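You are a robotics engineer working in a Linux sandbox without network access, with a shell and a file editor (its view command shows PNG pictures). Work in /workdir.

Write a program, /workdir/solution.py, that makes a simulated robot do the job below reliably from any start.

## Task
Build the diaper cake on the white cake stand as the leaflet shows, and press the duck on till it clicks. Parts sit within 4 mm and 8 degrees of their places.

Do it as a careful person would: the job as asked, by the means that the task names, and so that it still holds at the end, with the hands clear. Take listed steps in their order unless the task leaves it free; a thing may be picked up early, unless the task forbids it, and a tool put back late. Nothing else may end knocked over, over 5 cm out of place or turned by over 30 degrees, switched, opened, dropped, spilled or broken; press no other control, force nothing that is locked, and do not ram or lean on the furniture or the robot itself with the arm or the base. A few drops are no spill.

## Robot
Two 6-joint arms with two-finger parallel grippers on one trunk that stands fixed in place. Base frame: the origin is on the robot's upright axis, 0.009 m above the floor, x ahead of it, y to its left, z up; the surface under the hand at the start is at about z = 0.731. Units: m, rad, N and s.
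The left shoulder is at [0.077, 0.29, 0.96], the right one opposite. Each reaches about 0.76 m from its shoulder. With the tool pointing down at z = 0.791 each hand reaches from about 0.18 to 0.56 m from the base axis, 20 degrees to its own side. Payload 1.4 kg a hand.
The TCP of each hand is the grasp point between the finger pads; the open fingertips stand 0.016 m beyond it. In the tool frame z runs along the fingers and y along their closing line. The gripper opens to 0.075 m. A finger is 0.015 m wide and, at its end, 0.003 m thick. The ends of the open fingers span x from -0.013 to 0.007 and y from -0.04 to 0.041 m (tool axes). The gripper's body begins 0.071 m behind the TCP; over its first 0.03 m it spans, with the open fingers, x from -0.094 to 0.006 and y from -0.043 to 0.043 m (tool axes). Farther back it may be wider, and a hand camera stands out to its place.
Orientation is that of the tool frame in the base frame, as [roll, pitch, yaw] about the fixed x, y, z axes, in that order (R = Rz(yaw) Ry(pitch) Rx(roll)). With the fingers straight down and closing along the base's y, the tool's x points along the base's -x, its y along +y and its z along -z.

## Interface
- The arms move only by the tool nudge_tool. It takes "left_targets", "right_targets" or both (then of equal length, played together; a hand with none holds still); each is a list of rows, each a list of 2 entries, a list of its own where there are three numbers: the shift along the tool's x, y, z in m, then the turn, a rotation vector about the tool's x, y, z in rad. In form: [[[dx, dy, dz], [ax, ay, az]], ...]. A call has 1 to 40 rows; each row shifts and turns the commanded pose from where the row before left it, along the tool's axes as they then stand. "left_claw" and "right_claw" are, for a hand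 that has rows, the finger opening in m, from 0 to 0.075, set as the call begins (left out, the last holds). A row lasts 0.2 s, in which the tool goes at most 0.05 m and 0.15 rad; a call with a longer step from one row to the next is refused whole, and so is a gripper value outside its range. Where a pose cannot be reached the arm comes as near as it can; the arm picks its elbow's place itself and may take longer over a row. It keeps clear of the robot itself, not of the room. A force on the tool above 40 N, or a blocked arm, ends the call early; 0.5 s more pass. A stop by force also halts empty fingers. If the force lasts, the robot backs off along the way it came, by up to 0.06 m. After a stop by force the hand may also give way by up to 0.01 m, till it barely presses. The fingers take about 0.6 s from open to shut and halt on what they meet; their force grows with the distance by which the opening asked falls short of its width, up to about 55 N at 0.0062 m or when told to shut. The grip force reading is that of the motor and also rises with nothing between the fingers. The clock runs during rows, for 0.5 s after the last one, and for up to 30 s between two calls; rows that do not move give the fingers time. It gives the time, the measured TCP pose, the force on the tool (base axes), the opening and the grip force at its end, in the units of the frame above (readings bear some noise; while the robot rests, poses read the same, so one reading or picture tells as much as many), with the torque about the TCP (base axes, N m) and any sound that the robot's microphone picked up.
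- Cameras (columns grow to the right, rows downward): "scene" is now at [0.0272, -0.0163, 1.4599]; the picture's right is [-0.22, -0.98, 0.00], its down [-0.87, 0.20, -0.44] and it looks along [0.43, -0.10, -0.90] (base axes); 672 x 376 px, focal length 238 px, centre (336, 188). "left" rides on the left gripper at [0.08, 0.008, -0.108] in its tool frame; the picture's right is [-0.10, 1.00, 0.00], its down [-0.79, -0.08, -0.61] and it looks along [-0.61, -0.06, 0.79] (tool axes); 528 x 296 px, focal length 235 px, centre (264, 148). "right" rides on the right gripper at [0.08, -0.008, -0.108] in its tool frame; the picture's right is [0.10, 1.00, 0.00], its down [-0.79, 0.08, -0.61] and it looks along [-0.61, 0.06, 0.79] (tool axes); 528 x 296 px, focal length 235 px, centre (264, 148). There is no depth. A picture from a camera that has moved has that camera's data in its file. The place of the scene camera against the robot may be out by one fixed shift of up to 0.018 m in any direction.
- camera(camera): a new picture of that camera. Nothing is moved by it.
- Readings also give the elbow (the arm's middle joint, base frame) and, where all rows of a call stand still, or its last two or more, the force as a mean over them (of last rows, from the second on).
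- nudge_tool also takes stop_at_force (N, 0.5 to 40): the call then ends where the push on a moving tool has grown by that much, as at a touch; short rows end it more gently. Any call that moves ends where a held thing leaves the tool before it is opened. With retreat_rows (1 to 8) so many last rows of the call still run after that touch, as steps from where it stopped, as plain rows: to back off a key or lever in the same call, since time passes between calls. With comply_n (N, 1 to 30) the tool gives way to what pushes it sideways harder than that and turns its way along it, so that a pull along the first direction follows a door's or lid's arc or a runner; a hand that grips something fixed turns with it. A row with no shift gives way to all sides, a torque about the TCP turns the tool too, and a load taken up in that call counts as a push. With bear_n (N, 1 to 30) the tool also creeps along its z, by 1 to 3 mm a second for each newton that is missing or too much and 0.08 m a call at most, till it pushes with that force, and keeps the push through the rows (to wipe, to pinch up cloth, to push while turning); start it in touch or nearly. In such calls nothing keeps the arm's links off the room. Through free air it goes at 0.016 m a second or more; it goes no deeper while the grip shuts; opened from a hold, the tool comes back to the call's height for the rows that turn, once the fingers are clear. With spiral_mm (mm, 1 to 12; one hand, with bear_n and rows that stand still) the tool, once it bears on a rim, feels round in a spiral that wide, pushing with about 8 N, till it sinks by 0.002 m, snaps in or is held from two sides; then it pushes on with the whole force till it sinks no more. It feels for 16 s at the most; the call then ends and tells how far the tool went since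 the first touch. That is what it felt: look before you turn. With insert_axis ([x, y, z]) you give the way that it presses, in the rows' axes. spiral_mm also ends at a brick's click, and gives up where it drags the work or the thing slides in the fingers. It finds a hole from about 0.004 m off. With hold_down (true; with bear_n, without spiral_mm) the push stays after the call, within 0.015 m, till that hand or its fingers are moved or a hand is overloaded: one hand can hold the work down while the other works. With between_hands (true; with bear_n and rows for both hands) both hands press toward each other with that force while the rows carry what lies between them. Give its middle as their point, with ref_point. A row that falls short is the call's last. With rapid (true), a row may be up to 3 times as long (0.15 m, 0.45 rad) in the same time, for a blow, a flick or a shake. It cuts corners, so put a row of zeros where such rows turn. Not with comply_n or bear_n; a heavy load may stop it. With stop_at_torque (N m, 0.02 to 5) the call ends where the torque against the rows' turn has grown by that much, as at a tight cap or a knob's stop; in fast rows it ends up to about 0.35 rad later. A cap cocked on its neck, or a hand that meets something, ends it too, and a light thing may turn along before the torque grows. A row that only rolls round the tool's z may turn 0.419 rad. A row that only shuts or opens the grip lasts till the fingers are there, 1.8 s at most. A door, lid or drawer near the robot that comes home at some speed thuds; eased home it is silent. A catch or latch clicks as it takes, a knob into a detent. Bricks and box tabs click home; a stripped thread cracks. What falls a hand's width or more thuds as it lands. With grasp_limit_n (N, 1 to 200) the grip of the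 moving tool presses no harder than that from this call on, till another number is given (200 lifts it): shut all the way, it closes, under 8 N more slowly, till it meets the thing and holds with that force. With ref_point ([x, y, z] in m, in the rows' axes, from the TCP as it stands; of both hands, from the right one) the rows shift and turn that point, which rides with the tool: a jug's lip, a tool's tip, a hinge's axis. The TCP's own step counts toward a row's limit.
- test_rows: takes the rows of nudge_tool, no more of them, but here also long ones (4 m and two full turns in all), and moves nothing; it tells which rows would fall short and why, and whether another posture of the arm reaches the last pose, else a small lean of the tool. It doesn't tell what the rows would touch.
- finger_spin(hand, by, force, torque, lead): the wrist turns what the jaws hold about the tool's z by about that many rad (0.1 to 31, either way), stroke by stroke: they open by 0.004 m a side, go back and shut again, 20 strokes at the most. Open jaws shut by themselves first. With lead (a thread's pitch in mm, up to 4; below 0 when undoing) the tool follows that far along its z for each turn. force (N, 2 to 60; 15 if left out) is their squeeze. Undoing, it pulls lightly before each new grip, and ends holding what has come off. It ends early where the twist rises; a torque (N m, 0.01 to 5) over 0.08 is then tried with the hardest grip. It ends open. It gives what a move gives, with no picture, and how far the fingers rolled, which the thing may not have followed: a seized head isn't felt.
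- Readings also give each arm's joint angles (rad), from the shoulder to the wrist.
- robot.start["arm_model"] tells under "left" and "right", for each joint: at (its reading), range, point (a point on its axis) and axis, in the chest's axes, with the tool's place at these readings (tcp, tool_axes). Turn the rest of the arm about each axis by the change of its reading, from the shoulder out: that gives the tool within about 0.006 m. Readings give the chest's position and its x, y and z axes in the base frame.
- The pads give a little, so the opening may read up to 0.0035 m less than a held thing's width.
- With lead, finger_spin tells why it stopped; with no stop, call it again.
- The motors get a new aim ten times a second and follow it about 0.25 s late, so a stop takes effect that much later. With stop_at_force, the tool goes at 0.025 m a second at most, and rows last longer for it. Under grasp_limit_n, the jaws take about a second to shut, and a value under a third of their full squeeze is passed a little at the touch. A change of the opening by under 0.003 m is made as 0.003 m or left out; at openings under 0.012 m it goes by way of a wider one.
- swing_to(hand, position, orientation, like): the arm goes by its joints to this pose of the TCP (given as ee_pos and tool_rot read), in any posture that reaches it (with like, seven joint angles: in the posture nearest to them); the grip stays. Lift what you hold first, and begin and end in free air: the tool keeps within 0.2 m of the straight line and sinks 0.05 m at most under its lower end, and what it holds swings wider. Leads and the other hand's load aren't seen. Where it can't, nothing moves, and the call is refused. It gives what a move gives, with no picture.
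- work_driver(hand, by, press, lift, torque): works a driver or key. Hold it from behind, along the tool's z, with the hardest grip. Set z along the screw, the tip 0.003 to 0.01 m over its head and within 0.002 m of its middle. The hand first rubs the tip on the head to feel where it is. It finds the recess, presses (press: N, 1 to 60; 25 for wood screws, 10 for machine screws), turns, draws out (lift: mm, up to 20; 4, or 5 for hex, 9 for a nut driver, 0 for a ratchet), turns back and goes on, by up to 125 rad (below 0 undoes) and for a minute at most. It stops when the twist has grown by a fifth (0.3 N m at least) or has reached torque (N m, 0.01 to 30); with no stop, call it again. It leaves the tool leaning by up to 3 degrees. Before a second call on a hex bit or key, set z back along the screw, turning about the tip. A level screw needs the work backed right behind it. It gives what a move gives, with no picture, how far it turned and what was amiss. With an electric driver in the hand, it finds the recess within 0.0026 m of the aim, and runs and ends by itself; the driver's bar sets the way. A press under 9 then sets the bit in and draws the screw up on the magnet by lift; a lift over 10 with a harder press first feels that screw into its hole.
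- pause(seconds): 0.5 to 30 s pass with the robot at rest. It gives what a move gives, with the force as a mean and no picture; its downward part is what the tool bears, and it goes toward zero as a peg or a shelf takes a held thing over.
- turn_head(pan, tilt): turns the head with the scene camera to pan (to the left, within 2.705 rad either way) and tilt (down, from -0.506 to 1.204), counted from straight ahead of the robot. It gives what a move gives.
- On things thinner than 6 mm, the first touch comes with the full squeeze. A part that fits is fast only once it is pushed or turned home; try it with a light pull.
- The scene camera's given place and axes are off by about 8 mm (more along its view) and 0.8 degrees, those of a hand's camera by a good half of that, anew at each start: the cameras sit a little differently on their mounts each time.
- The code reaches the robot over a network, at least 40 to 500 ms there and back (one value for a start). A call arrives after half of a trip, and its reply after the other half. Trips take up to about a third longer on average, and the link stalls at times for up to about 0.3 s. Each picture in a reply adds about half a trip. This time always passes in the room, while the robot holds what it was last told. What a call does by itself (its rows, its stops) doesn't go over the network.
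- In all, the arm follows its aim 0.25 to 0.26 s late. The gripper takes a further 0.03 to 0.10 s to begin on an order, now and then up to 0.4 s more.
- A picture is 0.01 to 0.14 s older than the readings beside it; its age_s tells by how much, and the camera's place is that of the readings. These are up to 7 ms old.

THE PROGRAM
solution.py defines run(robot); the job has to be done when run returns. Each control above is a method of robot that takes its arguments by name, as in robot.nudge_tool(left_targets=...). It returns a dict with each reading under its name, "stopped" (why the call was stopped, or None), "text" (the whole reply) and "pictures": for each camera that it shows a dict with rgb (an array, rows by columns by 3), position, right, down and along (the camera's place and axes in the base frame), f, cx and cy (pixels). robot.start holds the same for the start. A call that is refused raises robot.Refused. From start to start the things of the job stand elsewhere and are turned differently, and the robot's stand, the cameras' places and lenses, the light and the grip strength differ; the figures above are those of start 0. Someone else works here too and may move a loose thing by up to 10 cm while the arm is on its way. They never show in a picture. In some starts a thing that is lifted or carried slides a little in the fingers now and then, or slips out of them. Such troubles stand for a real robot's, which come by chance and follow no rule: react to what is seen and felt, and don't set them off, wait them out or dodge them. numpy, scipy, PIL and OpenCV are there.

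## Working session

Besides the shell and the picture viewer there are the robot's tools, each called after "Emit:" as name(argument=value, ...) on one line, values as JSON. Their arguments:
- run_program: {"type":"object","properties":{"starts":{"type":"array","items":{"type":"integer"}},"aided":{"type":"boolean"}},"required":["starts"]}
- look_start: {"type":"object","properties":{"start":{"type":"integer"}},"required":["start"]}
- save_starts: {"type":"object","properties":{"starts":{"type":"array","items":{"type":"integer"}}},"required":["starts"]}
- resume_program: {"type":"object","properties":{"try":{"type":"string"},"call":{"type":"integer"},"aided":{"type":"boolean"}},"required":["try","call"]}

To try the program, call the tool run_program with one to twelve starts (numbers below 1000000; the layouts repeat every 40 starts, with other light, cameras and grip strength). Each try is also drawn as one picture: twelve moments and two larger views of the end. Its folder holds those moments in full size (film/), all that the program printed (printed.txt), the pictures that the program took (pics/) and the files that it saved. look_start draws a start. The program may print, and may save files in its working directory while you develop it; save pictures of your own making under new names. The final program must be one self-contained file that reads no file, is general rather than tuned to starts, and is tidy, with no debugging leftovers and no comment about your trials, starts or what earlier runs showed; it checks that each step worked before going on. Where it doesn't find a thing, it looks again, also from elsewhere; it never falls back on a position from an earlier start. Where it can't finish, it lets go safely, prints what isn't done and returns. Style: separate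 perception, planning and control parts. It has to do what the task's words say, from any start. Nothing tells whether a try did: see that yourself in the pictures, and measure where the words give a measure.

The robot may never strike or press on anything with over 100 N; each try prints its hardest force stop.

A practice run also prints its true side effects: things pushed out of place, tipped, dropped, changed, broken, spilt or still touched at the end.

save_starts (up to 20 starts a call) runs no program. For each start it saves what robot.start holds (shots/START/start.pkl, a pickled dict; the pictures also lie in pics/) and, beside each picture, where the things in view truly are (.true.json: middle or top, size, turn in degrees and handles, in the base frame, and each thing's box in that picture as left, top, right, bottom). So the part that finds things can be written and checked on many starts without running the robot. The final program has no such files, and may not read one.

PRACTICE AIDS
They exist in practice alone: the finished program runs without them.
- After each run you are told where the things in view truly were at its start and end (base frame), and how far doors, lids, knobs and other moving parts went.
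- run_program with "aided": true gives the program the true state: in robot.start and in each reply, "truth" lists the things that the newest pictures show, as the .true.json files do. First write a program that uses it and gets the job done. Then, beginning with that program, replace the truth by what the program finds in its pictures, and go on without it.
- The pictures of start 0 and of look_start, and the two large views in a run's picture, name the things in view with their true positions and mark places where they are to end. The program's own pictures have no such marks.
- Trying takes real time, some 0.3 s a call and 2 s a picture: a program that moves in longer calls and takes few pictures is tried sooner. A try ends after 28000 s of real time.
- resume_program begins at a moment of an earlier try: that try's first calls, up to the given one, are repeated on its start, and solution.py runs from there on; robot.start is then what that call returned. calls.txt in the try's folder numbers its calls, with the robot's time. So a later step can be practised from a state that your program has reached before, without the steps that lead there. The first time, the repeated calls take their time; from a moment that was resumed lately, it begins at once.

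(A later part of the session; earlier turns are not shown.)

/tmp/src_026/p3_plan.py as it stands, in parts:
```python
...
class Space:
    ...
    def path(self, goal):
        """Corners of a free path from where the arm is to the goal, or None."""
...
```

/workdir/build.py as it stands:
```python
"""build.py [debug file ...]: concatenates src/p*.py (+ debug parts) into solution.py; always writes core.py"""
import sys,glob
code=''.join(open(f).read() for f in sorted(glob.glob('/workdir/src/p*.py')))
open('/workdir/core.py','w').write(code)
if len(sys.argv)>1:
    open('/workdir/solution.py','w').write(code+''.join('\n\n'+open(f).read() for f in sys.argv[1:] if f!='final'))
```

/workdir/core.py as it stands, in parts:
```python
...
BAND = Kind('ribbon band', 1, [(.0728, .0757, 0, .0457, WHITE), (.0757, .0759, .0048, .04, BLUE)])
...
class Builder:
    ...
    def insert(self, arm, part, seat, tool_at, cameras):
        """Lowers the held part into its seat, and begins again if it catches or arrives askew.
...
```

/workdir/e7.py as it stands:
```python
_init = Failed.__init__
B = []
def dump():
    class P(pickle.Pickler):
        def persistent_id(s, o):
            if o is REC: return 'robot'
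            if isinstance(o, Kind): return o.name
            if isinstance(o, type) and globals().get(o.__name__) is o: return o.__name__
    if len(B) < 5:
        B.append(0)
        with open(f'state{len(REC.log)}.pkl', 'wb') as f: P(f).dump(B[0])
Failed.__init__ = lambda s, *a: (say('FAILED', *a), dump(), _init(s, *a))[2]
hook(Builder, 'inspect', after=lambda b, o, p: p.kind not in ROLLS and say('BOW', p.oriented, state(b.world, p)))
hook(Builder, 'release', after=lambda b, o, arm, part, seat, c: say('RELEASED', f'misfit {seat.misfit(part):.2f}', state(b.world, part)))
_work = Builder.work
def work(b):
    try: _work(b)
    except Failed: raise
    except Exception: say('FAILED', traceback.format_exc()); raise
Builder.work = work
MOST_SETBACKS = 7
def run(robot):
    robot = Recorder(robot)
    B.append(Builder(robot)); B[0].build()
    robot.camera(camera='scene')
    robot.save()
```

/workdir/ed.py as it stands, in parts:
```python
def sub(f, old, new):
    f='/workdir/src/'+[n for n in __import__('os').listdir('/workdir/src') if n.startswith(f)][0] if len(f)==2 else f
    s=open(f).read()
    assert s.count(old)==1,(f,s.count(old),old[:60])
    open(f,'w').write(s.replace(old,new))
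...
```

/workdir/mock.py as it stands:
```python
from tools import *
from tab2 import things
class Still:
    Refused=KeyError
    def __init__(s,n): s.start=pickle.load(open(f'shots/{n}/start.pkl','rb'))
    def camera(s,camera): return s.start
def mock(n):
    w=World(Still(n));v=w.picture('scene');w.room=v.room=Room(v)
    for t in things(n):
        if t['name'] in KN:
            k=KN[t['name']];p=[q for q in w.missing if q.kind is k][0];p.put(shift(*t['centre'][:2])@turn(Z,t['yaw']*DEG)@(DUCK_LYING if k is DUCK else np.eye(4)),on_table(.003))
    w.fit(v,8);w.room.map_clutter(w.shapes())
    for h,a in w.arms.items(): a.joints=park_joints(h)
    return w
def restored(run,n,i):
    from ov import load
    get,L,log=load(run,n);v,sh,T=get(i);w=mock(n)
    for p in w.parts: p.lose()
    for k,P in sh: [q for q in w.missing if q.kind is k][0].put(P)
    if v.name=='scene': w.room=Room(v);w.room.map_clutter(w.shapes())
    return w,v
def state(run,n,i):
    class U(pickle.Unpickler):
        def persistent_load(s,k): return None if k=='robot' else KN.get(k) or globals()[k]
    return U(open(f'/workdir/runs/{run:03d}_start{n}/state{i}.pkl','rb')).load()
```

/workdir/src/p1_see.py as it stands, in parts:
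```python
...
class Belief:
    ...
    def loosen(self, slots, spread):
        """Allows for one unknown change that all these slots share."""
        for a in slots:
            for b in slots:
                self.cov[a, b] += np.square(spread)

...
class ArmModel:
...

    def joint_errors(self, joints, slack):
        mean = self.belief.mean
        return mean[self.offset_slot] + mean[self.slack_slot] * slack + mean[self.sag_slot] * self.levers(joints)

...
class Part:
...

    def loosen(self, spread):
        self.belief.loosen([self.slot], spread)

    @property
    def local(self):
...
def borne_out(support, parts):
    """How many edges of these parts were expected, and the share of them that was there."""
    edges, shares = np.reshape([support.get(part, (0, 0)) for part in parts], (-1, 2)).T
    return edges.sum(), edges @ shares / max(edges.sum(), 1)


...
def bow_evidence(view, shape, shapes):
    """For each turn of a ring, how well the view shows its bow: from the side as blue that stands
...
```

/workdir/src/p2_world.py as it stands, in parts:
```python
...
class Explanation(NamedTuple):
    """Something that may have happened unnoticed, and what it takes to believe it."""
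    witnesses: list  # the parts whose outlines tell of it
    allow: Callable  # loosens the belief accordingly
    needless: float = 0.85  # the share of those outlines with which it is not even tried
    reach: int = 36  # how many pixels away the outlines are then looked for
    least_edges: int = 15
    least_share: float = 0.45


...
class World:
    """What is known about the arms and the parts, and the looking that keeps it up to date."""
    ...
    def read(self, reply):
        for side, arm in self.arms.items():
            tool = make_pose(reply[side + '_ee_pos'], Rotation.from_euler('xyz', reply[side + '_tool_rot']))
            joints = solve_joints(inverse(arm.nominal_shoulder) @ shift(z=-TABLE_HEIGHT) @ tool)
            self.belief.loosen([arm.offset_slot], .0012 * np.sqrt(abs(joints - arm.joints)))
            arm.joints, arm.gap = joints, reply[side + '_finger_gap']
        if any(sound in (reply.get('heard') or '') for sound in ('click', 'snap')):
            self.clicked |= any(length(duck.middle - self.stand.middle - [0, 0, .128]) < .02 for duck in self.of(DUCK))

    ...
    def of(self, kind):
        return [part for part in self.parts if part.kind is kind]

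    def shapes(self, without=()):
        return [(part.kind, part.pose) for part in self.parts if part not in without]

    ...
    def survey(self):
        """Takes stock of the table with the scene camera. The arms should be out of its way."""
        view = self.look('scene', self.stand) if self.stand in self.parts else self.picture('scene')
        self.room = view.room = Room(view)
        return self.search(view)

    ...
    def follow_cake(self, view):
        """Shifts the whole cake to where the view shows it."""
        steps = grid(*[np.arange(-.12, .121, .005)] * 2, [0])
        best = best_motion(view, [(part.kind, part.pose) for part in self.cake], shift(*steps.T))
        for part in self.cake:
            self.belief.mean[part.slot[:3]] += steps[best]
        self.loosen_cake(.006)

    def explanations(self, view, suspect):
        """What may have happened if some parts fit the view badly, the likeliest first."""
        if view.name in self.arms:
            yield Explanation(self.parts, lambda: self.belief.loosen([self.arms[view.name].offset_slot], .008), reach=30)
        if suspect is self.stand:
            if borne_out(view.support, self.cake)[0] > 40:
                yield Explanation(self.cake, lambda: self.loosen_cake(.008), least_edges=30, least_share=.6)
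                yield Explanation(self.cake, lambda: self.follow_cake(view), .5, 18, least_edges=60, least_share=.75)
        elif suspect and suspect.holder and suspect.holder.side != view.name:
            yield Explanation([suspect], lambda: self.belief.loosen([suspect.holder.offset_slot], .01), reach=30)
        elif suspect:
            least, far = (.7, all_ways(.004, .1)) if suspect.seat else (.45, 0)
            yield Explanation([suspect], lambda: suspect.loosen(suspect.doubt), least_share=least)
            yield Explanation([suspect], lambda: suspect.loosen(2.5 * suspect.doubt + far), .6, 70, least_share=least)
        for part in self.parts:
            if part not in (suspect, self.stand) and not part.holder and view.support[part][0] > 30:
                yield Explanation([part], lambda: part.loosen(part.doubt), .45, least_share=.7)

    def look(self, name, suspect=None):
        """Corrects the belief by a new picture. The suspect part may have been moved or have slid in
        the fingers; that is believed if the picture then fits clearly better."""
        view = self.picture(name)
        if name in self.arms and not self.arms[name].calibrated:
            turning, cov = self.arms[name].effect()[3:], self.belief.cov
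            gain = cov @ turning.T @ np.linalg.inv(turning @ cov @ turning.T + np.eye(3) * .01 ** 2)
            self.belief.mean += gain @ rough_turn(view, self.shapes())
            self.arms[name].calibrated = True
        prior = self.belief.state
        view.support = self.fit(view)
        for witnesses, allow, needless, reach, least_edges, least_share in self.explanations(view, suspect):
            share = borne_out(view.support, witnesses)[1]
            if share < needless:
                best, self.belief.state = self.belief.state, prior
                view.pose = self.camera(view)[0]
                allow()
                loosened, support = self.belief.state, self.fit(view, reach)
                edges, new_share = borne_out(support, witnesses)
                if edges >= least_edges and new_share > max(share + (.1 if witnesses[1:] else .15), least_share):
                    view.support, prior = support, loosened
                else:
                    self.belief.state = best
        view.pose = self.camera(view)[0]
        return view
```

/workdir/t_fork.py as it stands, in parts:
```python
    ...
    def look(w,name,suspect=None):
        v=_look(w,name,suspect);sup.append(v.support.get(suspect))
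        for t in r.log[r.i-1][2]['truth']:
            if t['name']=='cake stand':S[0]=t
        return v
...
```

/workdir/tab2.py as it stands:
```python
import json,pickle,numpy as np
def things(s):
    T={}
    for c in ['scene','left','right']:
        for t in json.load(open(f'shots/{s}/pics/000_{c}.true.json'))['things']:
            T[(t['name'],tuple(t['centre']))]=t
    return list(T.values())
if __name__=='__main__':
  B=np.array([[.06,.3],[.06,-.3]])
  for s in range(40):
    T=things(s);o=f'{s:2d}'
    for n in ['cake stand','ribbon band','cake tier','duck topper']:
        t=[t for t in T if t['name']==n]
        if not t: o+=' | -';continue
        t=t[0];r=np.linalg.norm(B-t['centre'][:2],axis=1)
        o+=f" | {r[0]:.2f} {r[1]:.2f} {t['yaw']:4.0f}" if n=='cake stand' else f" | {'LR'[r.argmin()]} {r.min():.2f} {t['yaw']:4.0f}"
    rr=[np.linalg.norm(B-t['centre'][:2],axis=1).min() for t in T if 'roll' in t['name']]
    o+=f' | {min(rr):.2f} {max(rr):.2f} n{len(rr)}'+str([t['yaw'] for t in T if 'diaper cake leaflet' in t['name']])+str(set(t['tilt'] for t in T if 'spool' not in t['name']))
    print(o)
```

```bash
cd /workdir && cat > /tmp/e.py <<'E'
import sys; sys.path.insert(0,'/workdir')
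from ed import *
sub('p2', "    least_edges: int = 15\n    least_share: float = 0.45\n", "    least_gain: int = 8  # how many more of their points have to be found\n    least_share: float = 0.45\n")
sub('p2', "self.belief.loosen([self.arms[view.name].offset_slot], .008), reach=30)", "self.arms[view.name].loosen(.008), reach=30, least_gain=28)")
sub('p2', "self.belief.loosen([suspect.holder.offset_slot], .01), reach=30)", "suspect.holder.loosen(.01), reach=30)")
sub('p2', "self.belief.loosen([arm.offset_slot], .0012 * np.sqrt(abs(joints - arm.joints)))", "arm.loosen(.0012 * np.sqrt(abs(joints - arm.joints)))")
sub('p2', "least_edges=30, least_share=.6", "least_gain=15, least_share=.6")
sub('p2', "least_edges=60, least_share=.75", "least_gain=40, least_share=.75")
sub('p2', "reach, least_edges, least_share in", "reach, least_gain, least_share in")
sub('p2', "if edges >= least_edges and new_share > max(share + (.1 if witnesses[1:] else .15), least_share):", "if new_share > max(share + max(.1 if witnesses[1:] else .15, least_gain / max(edges, 1)), least_share):")
sub('p1', """    def joint_errors(self""", """    def loosen(self, spread):
        self.belief.loosen([self.offset_slot], spread)

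    def joint_errors(self""")
E
python /tmp/e.py && python build.py && cat src/p3_plan.py
```

```text
# ======================================================================================
# Planning: clearances, paths, viewpoints, grasps and the order of moves
# ======================================================================================

TURNS = round_angles(36)  # the ways round in which grasps and set-downs are tried
TRAVEL_MARGIN = 0.022
TRAVEL_FLOOR = 0.088  # no loose thing on the table is taller
BRUSH = 0.002  # the share of the usual clearance that is given up where there is no other way


def park_joints(side):
    return np.array([1.05 * SIDES[side], -.4, 1.9, 1.1, 0, 0])


def part_balls(kind):
    """A carried part as balls in its own frame."""
    if kind in RINGS:
        rim = np.vstack([circle(kind.radius - .006, z, round_angles(24)) for z in (.008, .036)])
        floor = np.vstack([circle(radius, .008, round_angles(12)) for radius in (.02, .038)])
        centres = np.vstack([rim, floor])
        return np.c_[centres, np.full(len(centres), .01)]
    if kind is DUCK:
        return np.array([[0, 0, .011, .016], [0, 0, .038, .033]])
    return ball_row((0, 0, .017), (0, 0, .068), .023, 4)


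class Space:
    """The room that one arm has, as things stand."""

    def __init__(self, world, model, without=(), with_other_arm=False, with_load=False, brush=0.0):
        self.model, self.room = model, world.room
        self.brush = brush  # it may come closer than usual to the parts, and so to its joints' limits
        self.shapes = [(part.kind, part.pose) for part in world.parts
                       if part not in without and part.holder is not model]
        self.other = np.zeros((0, 4))
        if with_other_arm:
            self.other = coarse_balls(next(arm for arm in world.arms.values() if arm is not model))
        self.load = [np.c_[carry(part.local, balls[:, :3]), balls[:, 3]] for part in world.parts
                     if with_load and part.holder is model for balls in [part_balls(part.kind)]]

    def balls(self, joints, gap):
        hand = np.vstack(hand_pieces(self.model.gap if gap is None else gap))
        hand[:, 3] += np.interp(hand[:, Z], (-.07, -.005), (.003, 0))  # less sure away from the tips
        groups = list(LINK_BALLS.items()) + [(6, np.vstack([hand] + self.load))]
        frames = self.model.frames(joints).astype(np.float32)
        return (np.hstack([carry(frames[:, i], balls[:, :3].astype(np.float32)) for i, balls in groups]),
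                np.concatenate([balls[:, 3] for _, balls in groups]).astype(np.float32))

    def clearance(self, joints, gap=None, floor=0.0, enough=0.04):
        """The least distance between the arm and anything else, for each row of joint angles."""
        if len(joints) > 1500:
            return np.concatenate([self.clearance(half, gap, floor, enough) for half in np.array_split(joints, 2)])
        centres, radii = self.balls(joints, gap)
        least = np.minimum((np.minimum(centres[..., Z] - floor, self.room.distance(centres) - .004) - radii).min(1), enough)
        low, high = (centres - radii[:, None]).min(1), (centres + radii[:, None]).max(1)
        hand = slice(sum(map(len, LINK_BALLS.values())), None)
        near = np.flatnonzero(centres[:, hand, X].min(1) < .24)
        if len(near):
            upper_arm = carry(inverse(self.model.frames(joints[near])[:, 1]), centres[near, hand])
            upper_arm[..., Z] -= upper_arm[..., Z].clip(0, LINKS[1, Z, 3])
            own = np.minimum(body_distance(centres[near, hand]), length(upper_arm) - .05) - radii[hand]
            least[near] = np.minimum(least[near], np.maximum(own, .004 + own / 5).min(1))  # it has room to spare
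        fore = slice(len(LINK_BALLS[1]), hand.start)
        least = np.minimum(least, (body_distance(centres[:, fore]) - radii[fore] - .005).min(1))
        for kind, pose in self.shapes:
            corners = carry(pose, grid([-1, 1], [-1, 1], [0, 1]) * [kind.radius, kind.radius, kind.height])
            near = np.flatnonzero((np.maximum(corners.min(0) - high, low - corners.max(0)) < least[:, None]).all(1))
            if len(near):
                local = carry(inverse(pose).astype(np.float32), centres[near])
                least[near] = np.minimum(least[near], (kind.distance(local) - radii).min(1) + self.brush)
        for ball in self.other.astype(np.float32):
            near = np.flatnonzero((np.maximum(ball[:3] - high, low - ball[:3]) < least[:, None] + ball[3]).all(1))
            if len(near):
                least[near] = np.minimum(least[near], (length(centres[near] - ball[:3]) - radii).min(1) - ball[3])
        return np.where(joint_room(joints) > -.04, least, -1)

    def way_out(self, joints):
        """Short straight moves from a tight place to where the arm can travel. A load is taken away
        from the table's edge before it is lifted high."""
        steps = np.vstack([[0, 0, .03], circle(.018, .026, round_angles(8)), circle(.022, .004, round_angles(8))])
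        path = [joints]
        for _ in range(12):
            here, above_floor = (self.clearance(path[-1][None], floor=floor)[0] for floor in (0, TRAVEL_FLOOR))
            if above_floor >= TRAVEL_MARGIN:
                break
            tools = shift(*steps.T) @ self.model.frames(path[-1])[6]
            ends = self.model.solve(tools)
            middles, clear = self.clearance((ends + path[-1]) / 2), self.clearance(ends)
            safe = (joint_room(ends) > 0) & (np.minimum(middles, clear) > min(here - .0007, .012))
            if not safe.any():
                break
            brink = np.maximum(.14 - self.room.inland[self.room.cells(tools[:, :3, 3])[:2]], 0) * (len(path) < 6)
            gain = clear + 2 * self.clearance(ends, floor=TRAVEL_FLOOR) + .3 * steps[:, Z] - 20 * len(self.load) * brink ** 2
            path.append(ends[np.where(safe, gain, -9).argmax()])
        return path

    def path(self, goal):
        """Corners of a free path from where the arm is to the goal, or None."""
        if self.clearance(goal[None])[0] < -.002:
            return None
        first, last = self.way_out(self.model.joints), self.way_out(goal)
        ends = np.array([first[-1], last[-1]])
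        floor = min(TRAVEL_FLOOR, min(self.clearance(ends, floor=1.0)) + 1.0 - TRAVEL_MARGIN)
        margin = min(TRAVEL_MARGIN, min(self.clearance(ends, floor=floor))) - .003
        if margin < .002:
            return None

        def free(a, b):
            count = int(abs(a - b) @ [.6, .6, .45, .3, .2, .1] / .02) + 2
            return self.clearance(np.linspace(a, b, count), floor=floor, enough=.03).min() >= margin

        if free(*ends):
            return first[1:] + last[::-1]
        random = np.random.default_rng(0)
        mix = random.dirichlet([1, 1, .6], 240) @ np.vstack([ends, np.r_[ends[:, 0].mean(), -.3, 1.4, 1, 0, 0]])
        nodes = mix + random.normal(size=mix.shape) * random.uniform(.05, .45, (len(mix), 1))
        nodes = np.vstack([ends, nodes[(joint_room(nodes) > .05) & (self.clearance(nodes, floor=floor) > .03)]])
        costs = length((nodes[:, None] - nodes) * [1, 1, .8, .5, .4, .25]) + .1
        costs[0, 1] = costs[1, 0] = 0
        checked = set()
        for _ in range(400):
            before = csgraph.dijkstra(costs, indices=1, return_predecessors=True)[1]
            if before[0] < 0:
                break
            route = [0]
            while route[-1] != 1:
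                route.append(before[route[-1]])
            for a, b in zip(route, route[1:]):
                if (a, b) not in checked and not free(nodes[a], nodes[b]):
                    costs[a, b] = costs[b, a] = 0
                    break
                checked.add((a, b))
            else:
                return first[1:] + list(nodes[route[1:-1]]) + last[::-1]
        return None

    def rate(self, tools, gap, tightest=0.001):
        """The cost of passing through the tool poses along the first axis; infinite if it can't be."""
        joints = self.model.solve(tools)
        room = joint_room(joints).min(0)
        able = room > .015 - 20 * self.brush
        clear = np.full(room.shape, -1.0)
        clear[able] = 0.012
        for stage in joints[::-1]:
            if able.any():
                clear[able] = np.minimum(clear[able], self.clearance(stage[able], gap, enough=.012))
                able &= clear > tightest
        cost = (2 * np.exp(-room / .12) + 8 * np.exp(-room / .03) + 4 * np.exp(-abs(clear - tightest) / .003)
                + .12 * np.sum(joints[-1][..., 4:] ** 2, -1)
                + sum(3 * np.exp(-(length(joints[-1] - setback) / .3) ** 2) for setback in self.model.setbacks))
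        return np.where(able, cost, np.inf)


def coarse_balls(model, joints=None):
    """An arm as a few large balls in the world."""
    frames = model.frames(model.joints if joints is None else joints)
    hand = np.array([[-.01, -.03, -.01, .034], [-.01, .03, -.01, .034], [-.02, 0, -.065, .07],
                     [-.06, 0, -.08, .062], [.07, 0, -.118, .036], [-.044, 0, -.165, .055]])
    return np.vstack([np.c_[carry(frames[i], balls[:, :3]), balls[:, 3] + .012]
                      for i, balls in [(6, hand)] + list(LINK_BALLS.items())])


def viewpoints(world, model, target, side=None, height=50 * DEG, distance=0.24, work=()):
    """Joint angles, best first, from which the hand camera sees the target point. side is the wanted
    compass direction from the target; work, tool poses of the other arm to see past and keep off."""
    target = np.asarray(target)
    compass, slope, far, aside, over = grid(round_angles(24), np.arange(3, 90, 12) * DEG, np.arange(.17, .5, .05),
                                            [-.4, 0, .4], [.1, .3]).T
    eyes = target + circle(far * np.cos(slope), far * np.sin(slope), compass)
    level = np.arctan2(-model.mount[X, Z], model.mount[Z, Z])
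    tools = (shift(*eyes.T) @ pointing(compass + np.pi + aside / np.maximum(np.cos(slope), .3), np.pi / 2 - slope + over - level)
             @ shift(*-model.mount[:3, 3]))
    joints = model.solve(tools)
    cost = (((slope - height) / .4) ** 2 + (np.log(far / distance) / .35) ** 2 + abs(aside) * np.where(over < .2, 8, 2.5)
            + np.exp(-joint_room(joints) / .15) + .12 * length(joints - model.joints))
    if side is not None:
        cost += (wrap(compass - side) / .5) ** 2
    order = np.flatnonzero(joint_room(joints) > .04)
    space = Space(world, model, with_load=True)
    worker = next(arm for arm in world.arms.values() if arm is not model)
    for tool in work:
        space.other = np.vstack([space.other, coarse_balls(worker, worker.solve(tool))])
        balls, sights = np.vstack(worker.pieces(worker.solve(tool))), (eyes[order] - target) / far[order, None]
        along = np.clip(sights @ (balls[:, :3] - target).T, .005, far[order, None])
        beside = length(target + along[..., None] * sights[:, None] - balls[:, :3]) - balls[:, 3]
        cost[order] += 6 * np.clip(1 - beside / (.008 + .12 * along), 0, 1).max(1)
    order = order[np.argsort(cost[order])]
    for batch in np.array_split(order, len(order) // 100 + 1):
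        yield from joints[batch][space.clearance(joints[batch], WIDE_OPEN, TRAVEL_FLOOR) > .03]


def bite(pitch, depth, reach=np.inf):
    """Tool pose, from the top of an upright thing, with the fingertips that far down it. They are
    centred on its axis, but reach past it by no more than that."""
    corners = np.array([[.0072, 0, -.055], [.0072, 0, .014], [.0045, 0, .016], [-.009, 0, .0134], [-.057, 0, -.044]])
    rim = carry(pointing(0, pitch), np.vstack([np.linspace(a, b, 80) for a, b in zip(corners, corners[1:])]))
    height = -depth - rim[:, Z].min()
    sunk = rim[rim[:, Z] + height < 0, X]
    return shift(min(np.ptp(sunk) / 2, reach) - sunk.max(), 0, height) @ pointing(0, pitch)


def pinch(pitch):
    """Tool pose that has the middle of the pads at the origin."""
    return pointing(0, pitch) @ shift(.003, 0, -.007)


class Grip:
    """The grasps of a kind of part: tool poses in its frame and their costs, by family and way round."""

    def __init__(self, families, ways, width, opening, force, held):
        self.tools = turn(Z, TURNS) @ np.array([tool for tool, _ in families])[:, None]
        self.costs = np.array([cost for _, cost in families])[:, None] + np.where(ways, 0, np.inf)
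        self.width, self.opening, self.force = width, opening, force
        self.held = held  # the least and the most that the opening reads with the part held


def make_grip(kind):
    if kind in ROLLS:
        pitches = np.array([0, 15, 30, 45, 57, 67, 74]) * DEG
        families = [(shift(z=kind.height - .013) @ pinch(pitch), .6 * pitch ** 2) for pitch in pitches[:-1]]
        families += [(shift(z=kind.height) @ bite(pitch, .013), 1 + .6 * pitch ** 2) for pitch in pitches]
        families += [(shift(z=kind.height - .0095) @ pinch(72.5 * DEG), 2)]
        if kind is TERRY:  # the last one is held from where its neighbours stand
            families += [(shift(z=kind.height) @ bite(pitch, .019, .0055), .7 + .6 * pitch ** 2) for pitch in pitches[2:-1]]
        return Grip(families, TURNS >= 0, 2 * ROLL_RADIUS, .068, 15, (.025, .047))
    if kind in RINGS:
        wall = shift(kind.tubes[-1][0] - .0014, 0, kind.height - .013)
        families = [(wall @ turn(Z, way) @ shift(.0055 * np.tan(pitch)) @ pinch(pitch), pitch ** 2)
                    for pitch in np.array([0, 15, 30, 42, 52, 60]) * DEG for way in (-90 * DEG, 90 * DEG)]
        return Grip(families, abs(wrap(TURNS - BOW)) * kind.radius > .045, .005, .03, 25, (.001, .014))
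    # The duck is held by chest and rump, with the finger's edge just under its tail.
    under_tail = {-150: .001, -135: .002, -120: .001, -105: 0, -90: 0, -75: 0, -60: .001, 70: -.011, 80: -.0095, 90: -.008,
                  100: -.0065, 110: -.0055, 120: -.005, 130: -.0045, 140: -.0045, 150: -.004, 160: -.004}
    families = [(shift(z=.03) @ turn(Z, -90 * DEG) @ pointing(0, pitch * DEG) @ shift(-contact, 0, -.0065),
                 (abs(contact + .003) / .0065) ** 4) for pitch, contact in under_tail.items()]
    # Held by head and socket, it can only be turned round on the table.
    families += [(inverse(DUCK_LYING) @ shift(.008, -.001, .016) @ turn(Z, way) @ pinch(pitch), 2)
                 for pitch in np.array([0, 20, 35, 42, 48]) * DEG for way in np.array([-5, 10, 25, 175, 190, 205]) * DEG]
    return Grip(families + [(mirrored(tool), cost) for tool, cost in families], TURNS == 0, .066, WIDE_OPEN, 20, (.03, .072))


def resting(part):
    """How a part is set down on the table."""
    if part.kind is not DUCK:
        return np.eye(4)
    left_side_up = (-part.local[Z, Y] if part.holder else part.pose[Z, Y]) > -.2
    return DUCK_LYING if left_side_up else mirrored(DUCK_LYING)


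GRIPS = {kind: make_grip(kind) for kind in KINDS if kind is not STAND}
SET_DOWN_COST, HOPELESS = 6, 100
ALLOWED_SHIFT, ALLOWED_TURN = 0.004, 8 * DEG
DUCK_SEAT = 0.2002  # where the duck rests on the peg; it clicks home a millimetre lower
# Where the fingers lack room, a roll is let go higher up and leaning outward: poses in its seat, and costs.
RELEASES = [(shift(z=drop + .012) @ turn(Y, lean * DEG) @ shift(z=-.012), cost)
            for drop, lean, cost in ((.001, 0, 0), (.0015, 2, .5), (.005, 3, 1.5), (.012, 4, 3.5), (.015, 0, 4.5))]


class Seat:
    """A place for a part, on the table or in the stand's frame, and the way into it."""

    def __init__(self, kind, pose, approach=(0, 0, .04), hover=0.012, stand=None, precision=0.004):
        self.kind, self.local, self.stand = kind, pose, stand
        self.approach, self.hover, self.precision = np.array(approach), hover, precision
        self.home = self

    def turned(self, rotation):
        """The same place with the part facing another way."""
        seat = copy.copy(self)
        seat.local = self.local @ rotation
        return seat

    @property
    def pose(self):
        return self.local if self.stand is None else self.stand.pose @ self.local

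    def misfit(self, part):
        """How far the part is from here, as a share of what the task allows."""
        off = inverse(self.pose) @ part.pose
        angle = np.arccos(min(off[Z, Z], 1)) if self.kind in ROLLS else length(rotation_vector(off))
        middle = np.array([[0, 0, self.kind.height / 2]])
        return max(length(carry(off, middle) - middle)[0] / ALLOWED_SHIFT, angle / ALLOWED_TURN)

    def rate(self, space, tools, tightest=0.001):
        """The cost of setting a part down here with these tool poses in its frame, by way of release."""
        releases = RELEASES if self.kind in ROLLS and self.stand else RELEASES[:1]
        gap, hover = GRIPS[self.kind].width + .006, np.array([0, 0, self.hover])
        way_in = [shift(*offset) @ self.pose @ tools for offset in (self.approach, (self.approach + hover) / 2, hover, hover / 2)]
        above = space.rate(np.array(way_in if self.stand else way_in[:1]), gap, tightest)
        costs = np.full((len(releases),) + above.shape, np.inf)
        able = np.isfinite(above)
        for cost, (release, extra) in zip(costs, releases):
            down = space.rate((self.pose @ release @ tools[able])[None], gap, tightest)
            cost[able] = np.maximum(above[able], down) + extra
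            able &= cost > above + extra + .5
        return costs

    def hemmed_in(self, world):
        return all(np.isinf(self.grasp_costs(Space(world, model))).all() for model in world.arms.values())

    def grasp_costs(self, space):
        """The cost of setting a part down here, for each of its kind's grasps."""
        costs = self.rate(space, GRIPS[self.kind].tools).min(0)
        return np.broadcast_to(costs.min(1, keepdims=True), costs.shape) if self.kind in ROLLS else costs


def cake_seats(stand, phase):
    """The leaflet's places, step by step, with the whole cake turned by phase on the round stand."""
    def on_axis(kind, z, hover):
        return [Seat(kind, shift(z=z) @ turn(Z, phase), (0, 0, PEG_TOP + .022 - z), hover, stand, .0006)]

    def in_ring(kind, z, radius, first):
        return [Seat(kind, turn(Z, angle) @ shift(radius, 0, z), circle(.02, .06, angle), .053, stand, .001)
                for angle in phase + first + round_angles(kind.count)]

    tier = DISC_TOP + ROLL_HEIGHT
    return {BAND: on_axis(BAND, PLATE_TOP, .016), DIAPER: in_ring(DIAPER, DISC_TOP, .0497, 90 * DEG),
            TIER: on_axis(TIER, tier, PEG_TOP + .005 - tier), TERRY: in_ring(TERRY, tier + TIER_FLOOR, .031, 45 * DEG),
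            DUCK: on_axis(DUCK, DUCK_SEAT, PEG_TOP + .005 - DUCK_SEAT)}


def ring_order(world, seats):
    """The cost and the best order of the free seats of a ring of rolls: those set first hinder the hand."""
    kind, count, foot = seats[0].kind, len(seats), shift(*seats[0].stand.pose[:3, 3])
    wall = (BAND, foot @ shift(z=PLATE_TOP)) if kind is DIAPER else (TIER, foot @ shift(z=DISC_TOP + ROLL_HEIGHT))
    loose = np.array([part.middle for part in world.of(kind) if not part.seat] or [world.stand.middle])
    free = frozenset(i for i in range(count) if all(part.seat is not seats[i] for part in world.parts))

    @functools.lru_cache(None)
    def grasp_costs(i, *taken):
        costs = []
        for model in world.arms.values():
            space = Space(world, model)
            space.shapes = [(STAND, foot), wall] + [(kind, seats[j].pose) for j in taken]
            beyond = np.mean(length(loose - model.shoulder[:3, 3]) > .68)
            costs.append(seats[i].rate(space, GRIPS[kind].tools).min(0) + GRIPS[kind].costs + SET_DOWN_COST * beyond ** 3)
        return np.array(costs)

    @functools.lru_cache(None)
    def best(left):
        """The cost and the order of filling these seats when all others are taken."""
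        options = []
        for i in left:
            here = np.max([grasp_costs(i, j) for j in range(count) if j not in left] or [grasp_costs(i)], 0).min()
            cost, order = best(left - {i})
            options.append((min(here, HOPELESS) + cost, (i,) + order))
        return min(options, default=(0, ()))

    return best(free)


def clear_hold(space, pose, planned, seen):
    """A part's pose in the hand as it is seen, but turned back toward the planned one as far as it
    takes to keep the hand clear of things when the part is brought to this pose."""
    back = rotation_vector(planned @ inverse(seen))
    holds = np.array([displaced(seen, np.r_[0, 0, 0, share * back]) for share in np.linspace(0, 1, 7)])
    clear = space.clearance(space.model.solve(pose @ inverse(holds)))
    return holds[np.argmax(clear > min(clear[-1], 0) - .002)]


def pre_grasp(tools):
    """Where the open hand waits and looks before it goes to these grasps."""
    return shift(z=.04) @ tools @ shift(z=-.018)


def opening_for(part):
    grip = GRIPS[part.kind]
    return min(grip.opening, grip.width + .009) if part.seat else grip.opening


BLADE = np.array([.0072, 0, -.002])  # the point on the shut fingers' edge that presses the duck
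PRESSES = (shift(-.0115, 0, .0456) @ turn(Z, np.add.outer([-90, 90], np.arange(-20, 21, 10)).ravel() * DEG)
           @ pointing(0, np.array([[84], [90], [96]]) * DEG) @ shift(*-BLADE)).reshape(-1, 4, 4)


def plan_press(world, pose):
    """The cost, the arm and the tool pose in the duck's frame for pressing on the duck's back."""
    tools = pose @ PRESSES
    costs = np.array([Space(world, model, without=world.of(DUCK)).rate(np.array([shift(z=.035) @ tools, tools]), 0, .002)
                      for model in world.arms.values()]) + 10 * PRESSES[:, X, Z] ** 2 + 30 * PRESSES[:, Z, Z] ** 2
    arm, best = np.unravel_index(costs.argmin(), costs.shape)
    return costs.min(), list(world.arms)[arm], PRESSES[best]


def plan_rake(world, part):
    """The cost, the arm, the first tool pose and the stroke for drawing a far part nearer with the
    shut fingertips, which reach into a ring and over anything else."""
    model = min(world.arms.values(), key=lambda model: length(part.middle - model.shoulder[:3, 3]))
    away = part.middle - model.shoulder[:3, 3]
    first, highest = (.02 - part.kind.radius, .035) if part.kind in RINGS else (.004, .051)
    out, z, pitch, roll = grid(first + np.arange(0, .041, .005), np.arange(.02, highest, .002),
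                               np.arange(40, 86, 4) * DEG, np.array([0, -50, 50, -90, 90]) * DEG).T
    tools = (shift(*part.middle[:2]) @ turn(Z, heading(away)) @ shift(out, 0, z) @ pointing(0, pitch)
             @ turn(Z, roll) @ shift(z=-.016))
    reaching = Space(world, model).rate(np.array([shift(z=.04) @ tools, tools]), 0) + 400 * z + 2 * pitch
    reaching += np.inf if length(away[:2]) < .55 else -100 * out * (part.kind not in RINGS)
    by_cake, plans = Space(world, model, without=set(world.parts) - set(world.cake)), []
    for far, extra in ((.08, 0), (.05, 3), (.025, 8)):
        stroke = circle(-far, 0, heading(away))
        drawing = np.array([shift(*stroke / 2) @ tools, shift(*stroke) @ tools])
        costs = reaching + Space(world, model, without=[part]).rate(drawing, 0) + extra
        for i in np.argsort(costs)[:200]:
            clear = by_cake.clearance(model.solve(drawing[:, i]), 0, floor=-1).min()
            plans.append((costs[i] + 30 * np.exp(-max(clear, 0) / .008), model.side, tools[i], stroke))
    return min(plans, key=lambda plan: plan[0])


class Transfers:
    """The ways to bring a part to a seat, if need be by setting it down and taking it anew."""

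    def __init__(self, world, part, without=(), brush=0.0):
        self.world, self.part, self.grip = world, part, GRIPS[part.kind]
        self.spaces = [Space(world, model, [part, *without], brush=brush) for model in world.arms.values()]
        tools = part.pose @ self.grip.tools
        self.take = np.array([space.rate(np.array([pre_grasp(tools), tools]), opening_for(part), .0015)
                              for space in self.spaces]) + self.grip.costs + 20 * tools[..., Z, Y] ** 2

    def free_spots(self):
        """Places on the table, spread over the arms' easy reach, with room for the part."""
        room, kind = self.world.room, self.part.kind
        clear = room.free - .01
        for other, pose in self.spaces[0].shapes:
            middle = (pose @ shift(z=other.height / 2))[:2, 3]
            clear = np.minimum(clear, length(room.spots - middle) - (other.radius if pose[Z, Z] > .9 else other.size))
        spots, clear = room.spots[clear > kind.radius + .025], clear[clear > kind.radius + .025]
        chosen = [] if self.part.seat or self.part.holder else [self.part.middle[:2]]
        for wish in grid([.27, .38, .49], [0, -.12, .12, -.25, .25, -.4, .4]) if len(spots) else []:
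            spot = spots[np.argmin(length(spots - wish) - 2 * np.minimum(clear - kind.radius, .07))]
            if all(length(spot - other) > .05 for other in chosen):
                chosen.append(spot)
        return chosen

    def turned_seats(self, seat, rest):
        """The seat in all its turns, and what each grasp of each arm costs there."""
        tools = turn(Z, TURNS) @ rest @ self.grip.tools[:, :1]
        way_in = seat.pose @ np.array([pre_grasp(tools), tools])
        costs = np.array([np.maximum(seat.rate(space, tools)[0], space.rate(way_in, self.grip.opening, .003))
                          for space in self.spaces])
        if self.part.kind in ROLLS:
            return [(seat, costs.min(-1, keepdims=True))]
        return [(seat.turned(turn(Z, yaw) @ rest), np.roll(costs, -k, -1)) for k, yaw in enumerate(TURNS)]

    def table_stops(self):
        return [stop for spot in self.free_spots()
                for stop in self.turned_seats(Seat(self.part.kind, shift(*spot)), resting(self.part))]

    def plan(self, goals, directly=False):
        """The whole cost of the best way to one of these seats, and its first move: arm, grasp and seat."""
        leave = np.array([[seat.grasp_costs(space) for space in self.spaces] for seat in goals])
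        targets, leave, stops = np.array(goals)[leave.argmin(0)], leave.min(0), []
        if not directly and (self.take + leave).min() > self.take.min() + leave.min() + SET_DOWN_COST:
            stops += self.table_stops
            if goals[0].stand and self.part.kind not in ROLLS:
                stops += [(seat, costs + SET_DOWN_COST) for seat, costs in self.turned_seats(goals[0], np.eye(4))]
        seats, costs = np.array([seat for seat, _ in stops]), np.array([costs for _, costs in stops])
        for _ in range(3 if stops else 0):
            onward = costs + (costs + self.grip.costs + leave).min((1, 2, 3), keepdims=True) + SET_DOWN_COST
            targets = np.where(onward.min(0) < leave, seats[onward.argmin(0)], targets)
            leave = np.minimum(leave, onward.min(0))
        best = np.unravel_index((self.take + leave).argmin(), leave.shape)
        return (self.take + leave)[best], self.spaces[best[0]].model.side, self.grip.tools[best[1:]], targets[best]


def choose_phase(world):
    """The turn of the whole cake at and near which its parts are easiest to set."""
    band = Transfers(world, world.of(BAND)[0])
    duck = Transfers(world, world.of(DUCK)[0], [part for part in world.parts if part is not world.stand])
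    if not np.isfinite(duck.take).any():  # it will be drawn nearer
        duck.take = np.min([duck.take] + [costs for _, costs in duck.table_stops], 0) + duck.grip.costs

    def cost(kind, phase):
        seats = cake_seats(world.stand, phase)[kind]
        if kind in ROLLS:
            return ring_order(world, seats)[0]
        if kind is BAND:
            return .2 * min(band.plan(seats)[0], HOPELESS)
        return 3 * min(duck.plan(seats)[0] + plan_press(world, seats[0].pose)[0], HOPELESS)

    phases, costs = round_angles(360), 0
    for kind, count in ((BAND, 36), (DIAPER, 10), (TERRY, 5), (DUCK, 36)):
        samples = round_angles(count) / kind.count
        costs += np.interp(phases, samples, [cost(kind, each) for each in samples], period=2 * np.pi / kind.count)
    return phases[ndimage.gaussian_filter1d(costs, 3, mode='wrap').argmin()]
```

```bash
cd /workdir && python build.py dbg.py e7.py && cat > /tmp/t.py <<'E'
import sys; sys.path.insert(0,'/workdir')
from mock import *
for n in (3,17):
    w=World(Still(n));print(len(w.survey()),[p.kind.name for p in w.missing]);v=w.look('scene',w.stand);print(borne_out(v.support,w.parts))
    b=w.of(BAND)[0];print(bow_evidence(v,(BAND,b.pose),w.shapes()).max()); w.follow_cake(v)
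E
python /tmp/t.py
```

```text
5 ['ribbon band', 'duck topper', 'diaper roll']
(np.float64(656.0), np.float64(0.9752401193070097))Traceback (most recent call last):
  File "/tmp/t.py", line 5, in <module>
    b=w.of(BAND)[0];print(bow_evidence(v,(BAND,b.pose),w.shapes()).max()); w.follow_cake(v)
      ~~~~~~~~~~^^^
IndexError: list index out of range
```

```bash
cd /workdir && sed -i 's/(3,17)/(4,17)/' /tmp/t.py && python /tmp/t.py
```

```text
9 ['cake tier', 'duck topper', 'terry roll', 'terry roll', 'terry roll']
(np.float64(584.0), np.float64(0.991649624588059))
0.0
7 ['duck topper', 'diaper roll', 'diaper roll']
(np.float64(769.0), np.float64(0.9912982190682456))
0.0
```

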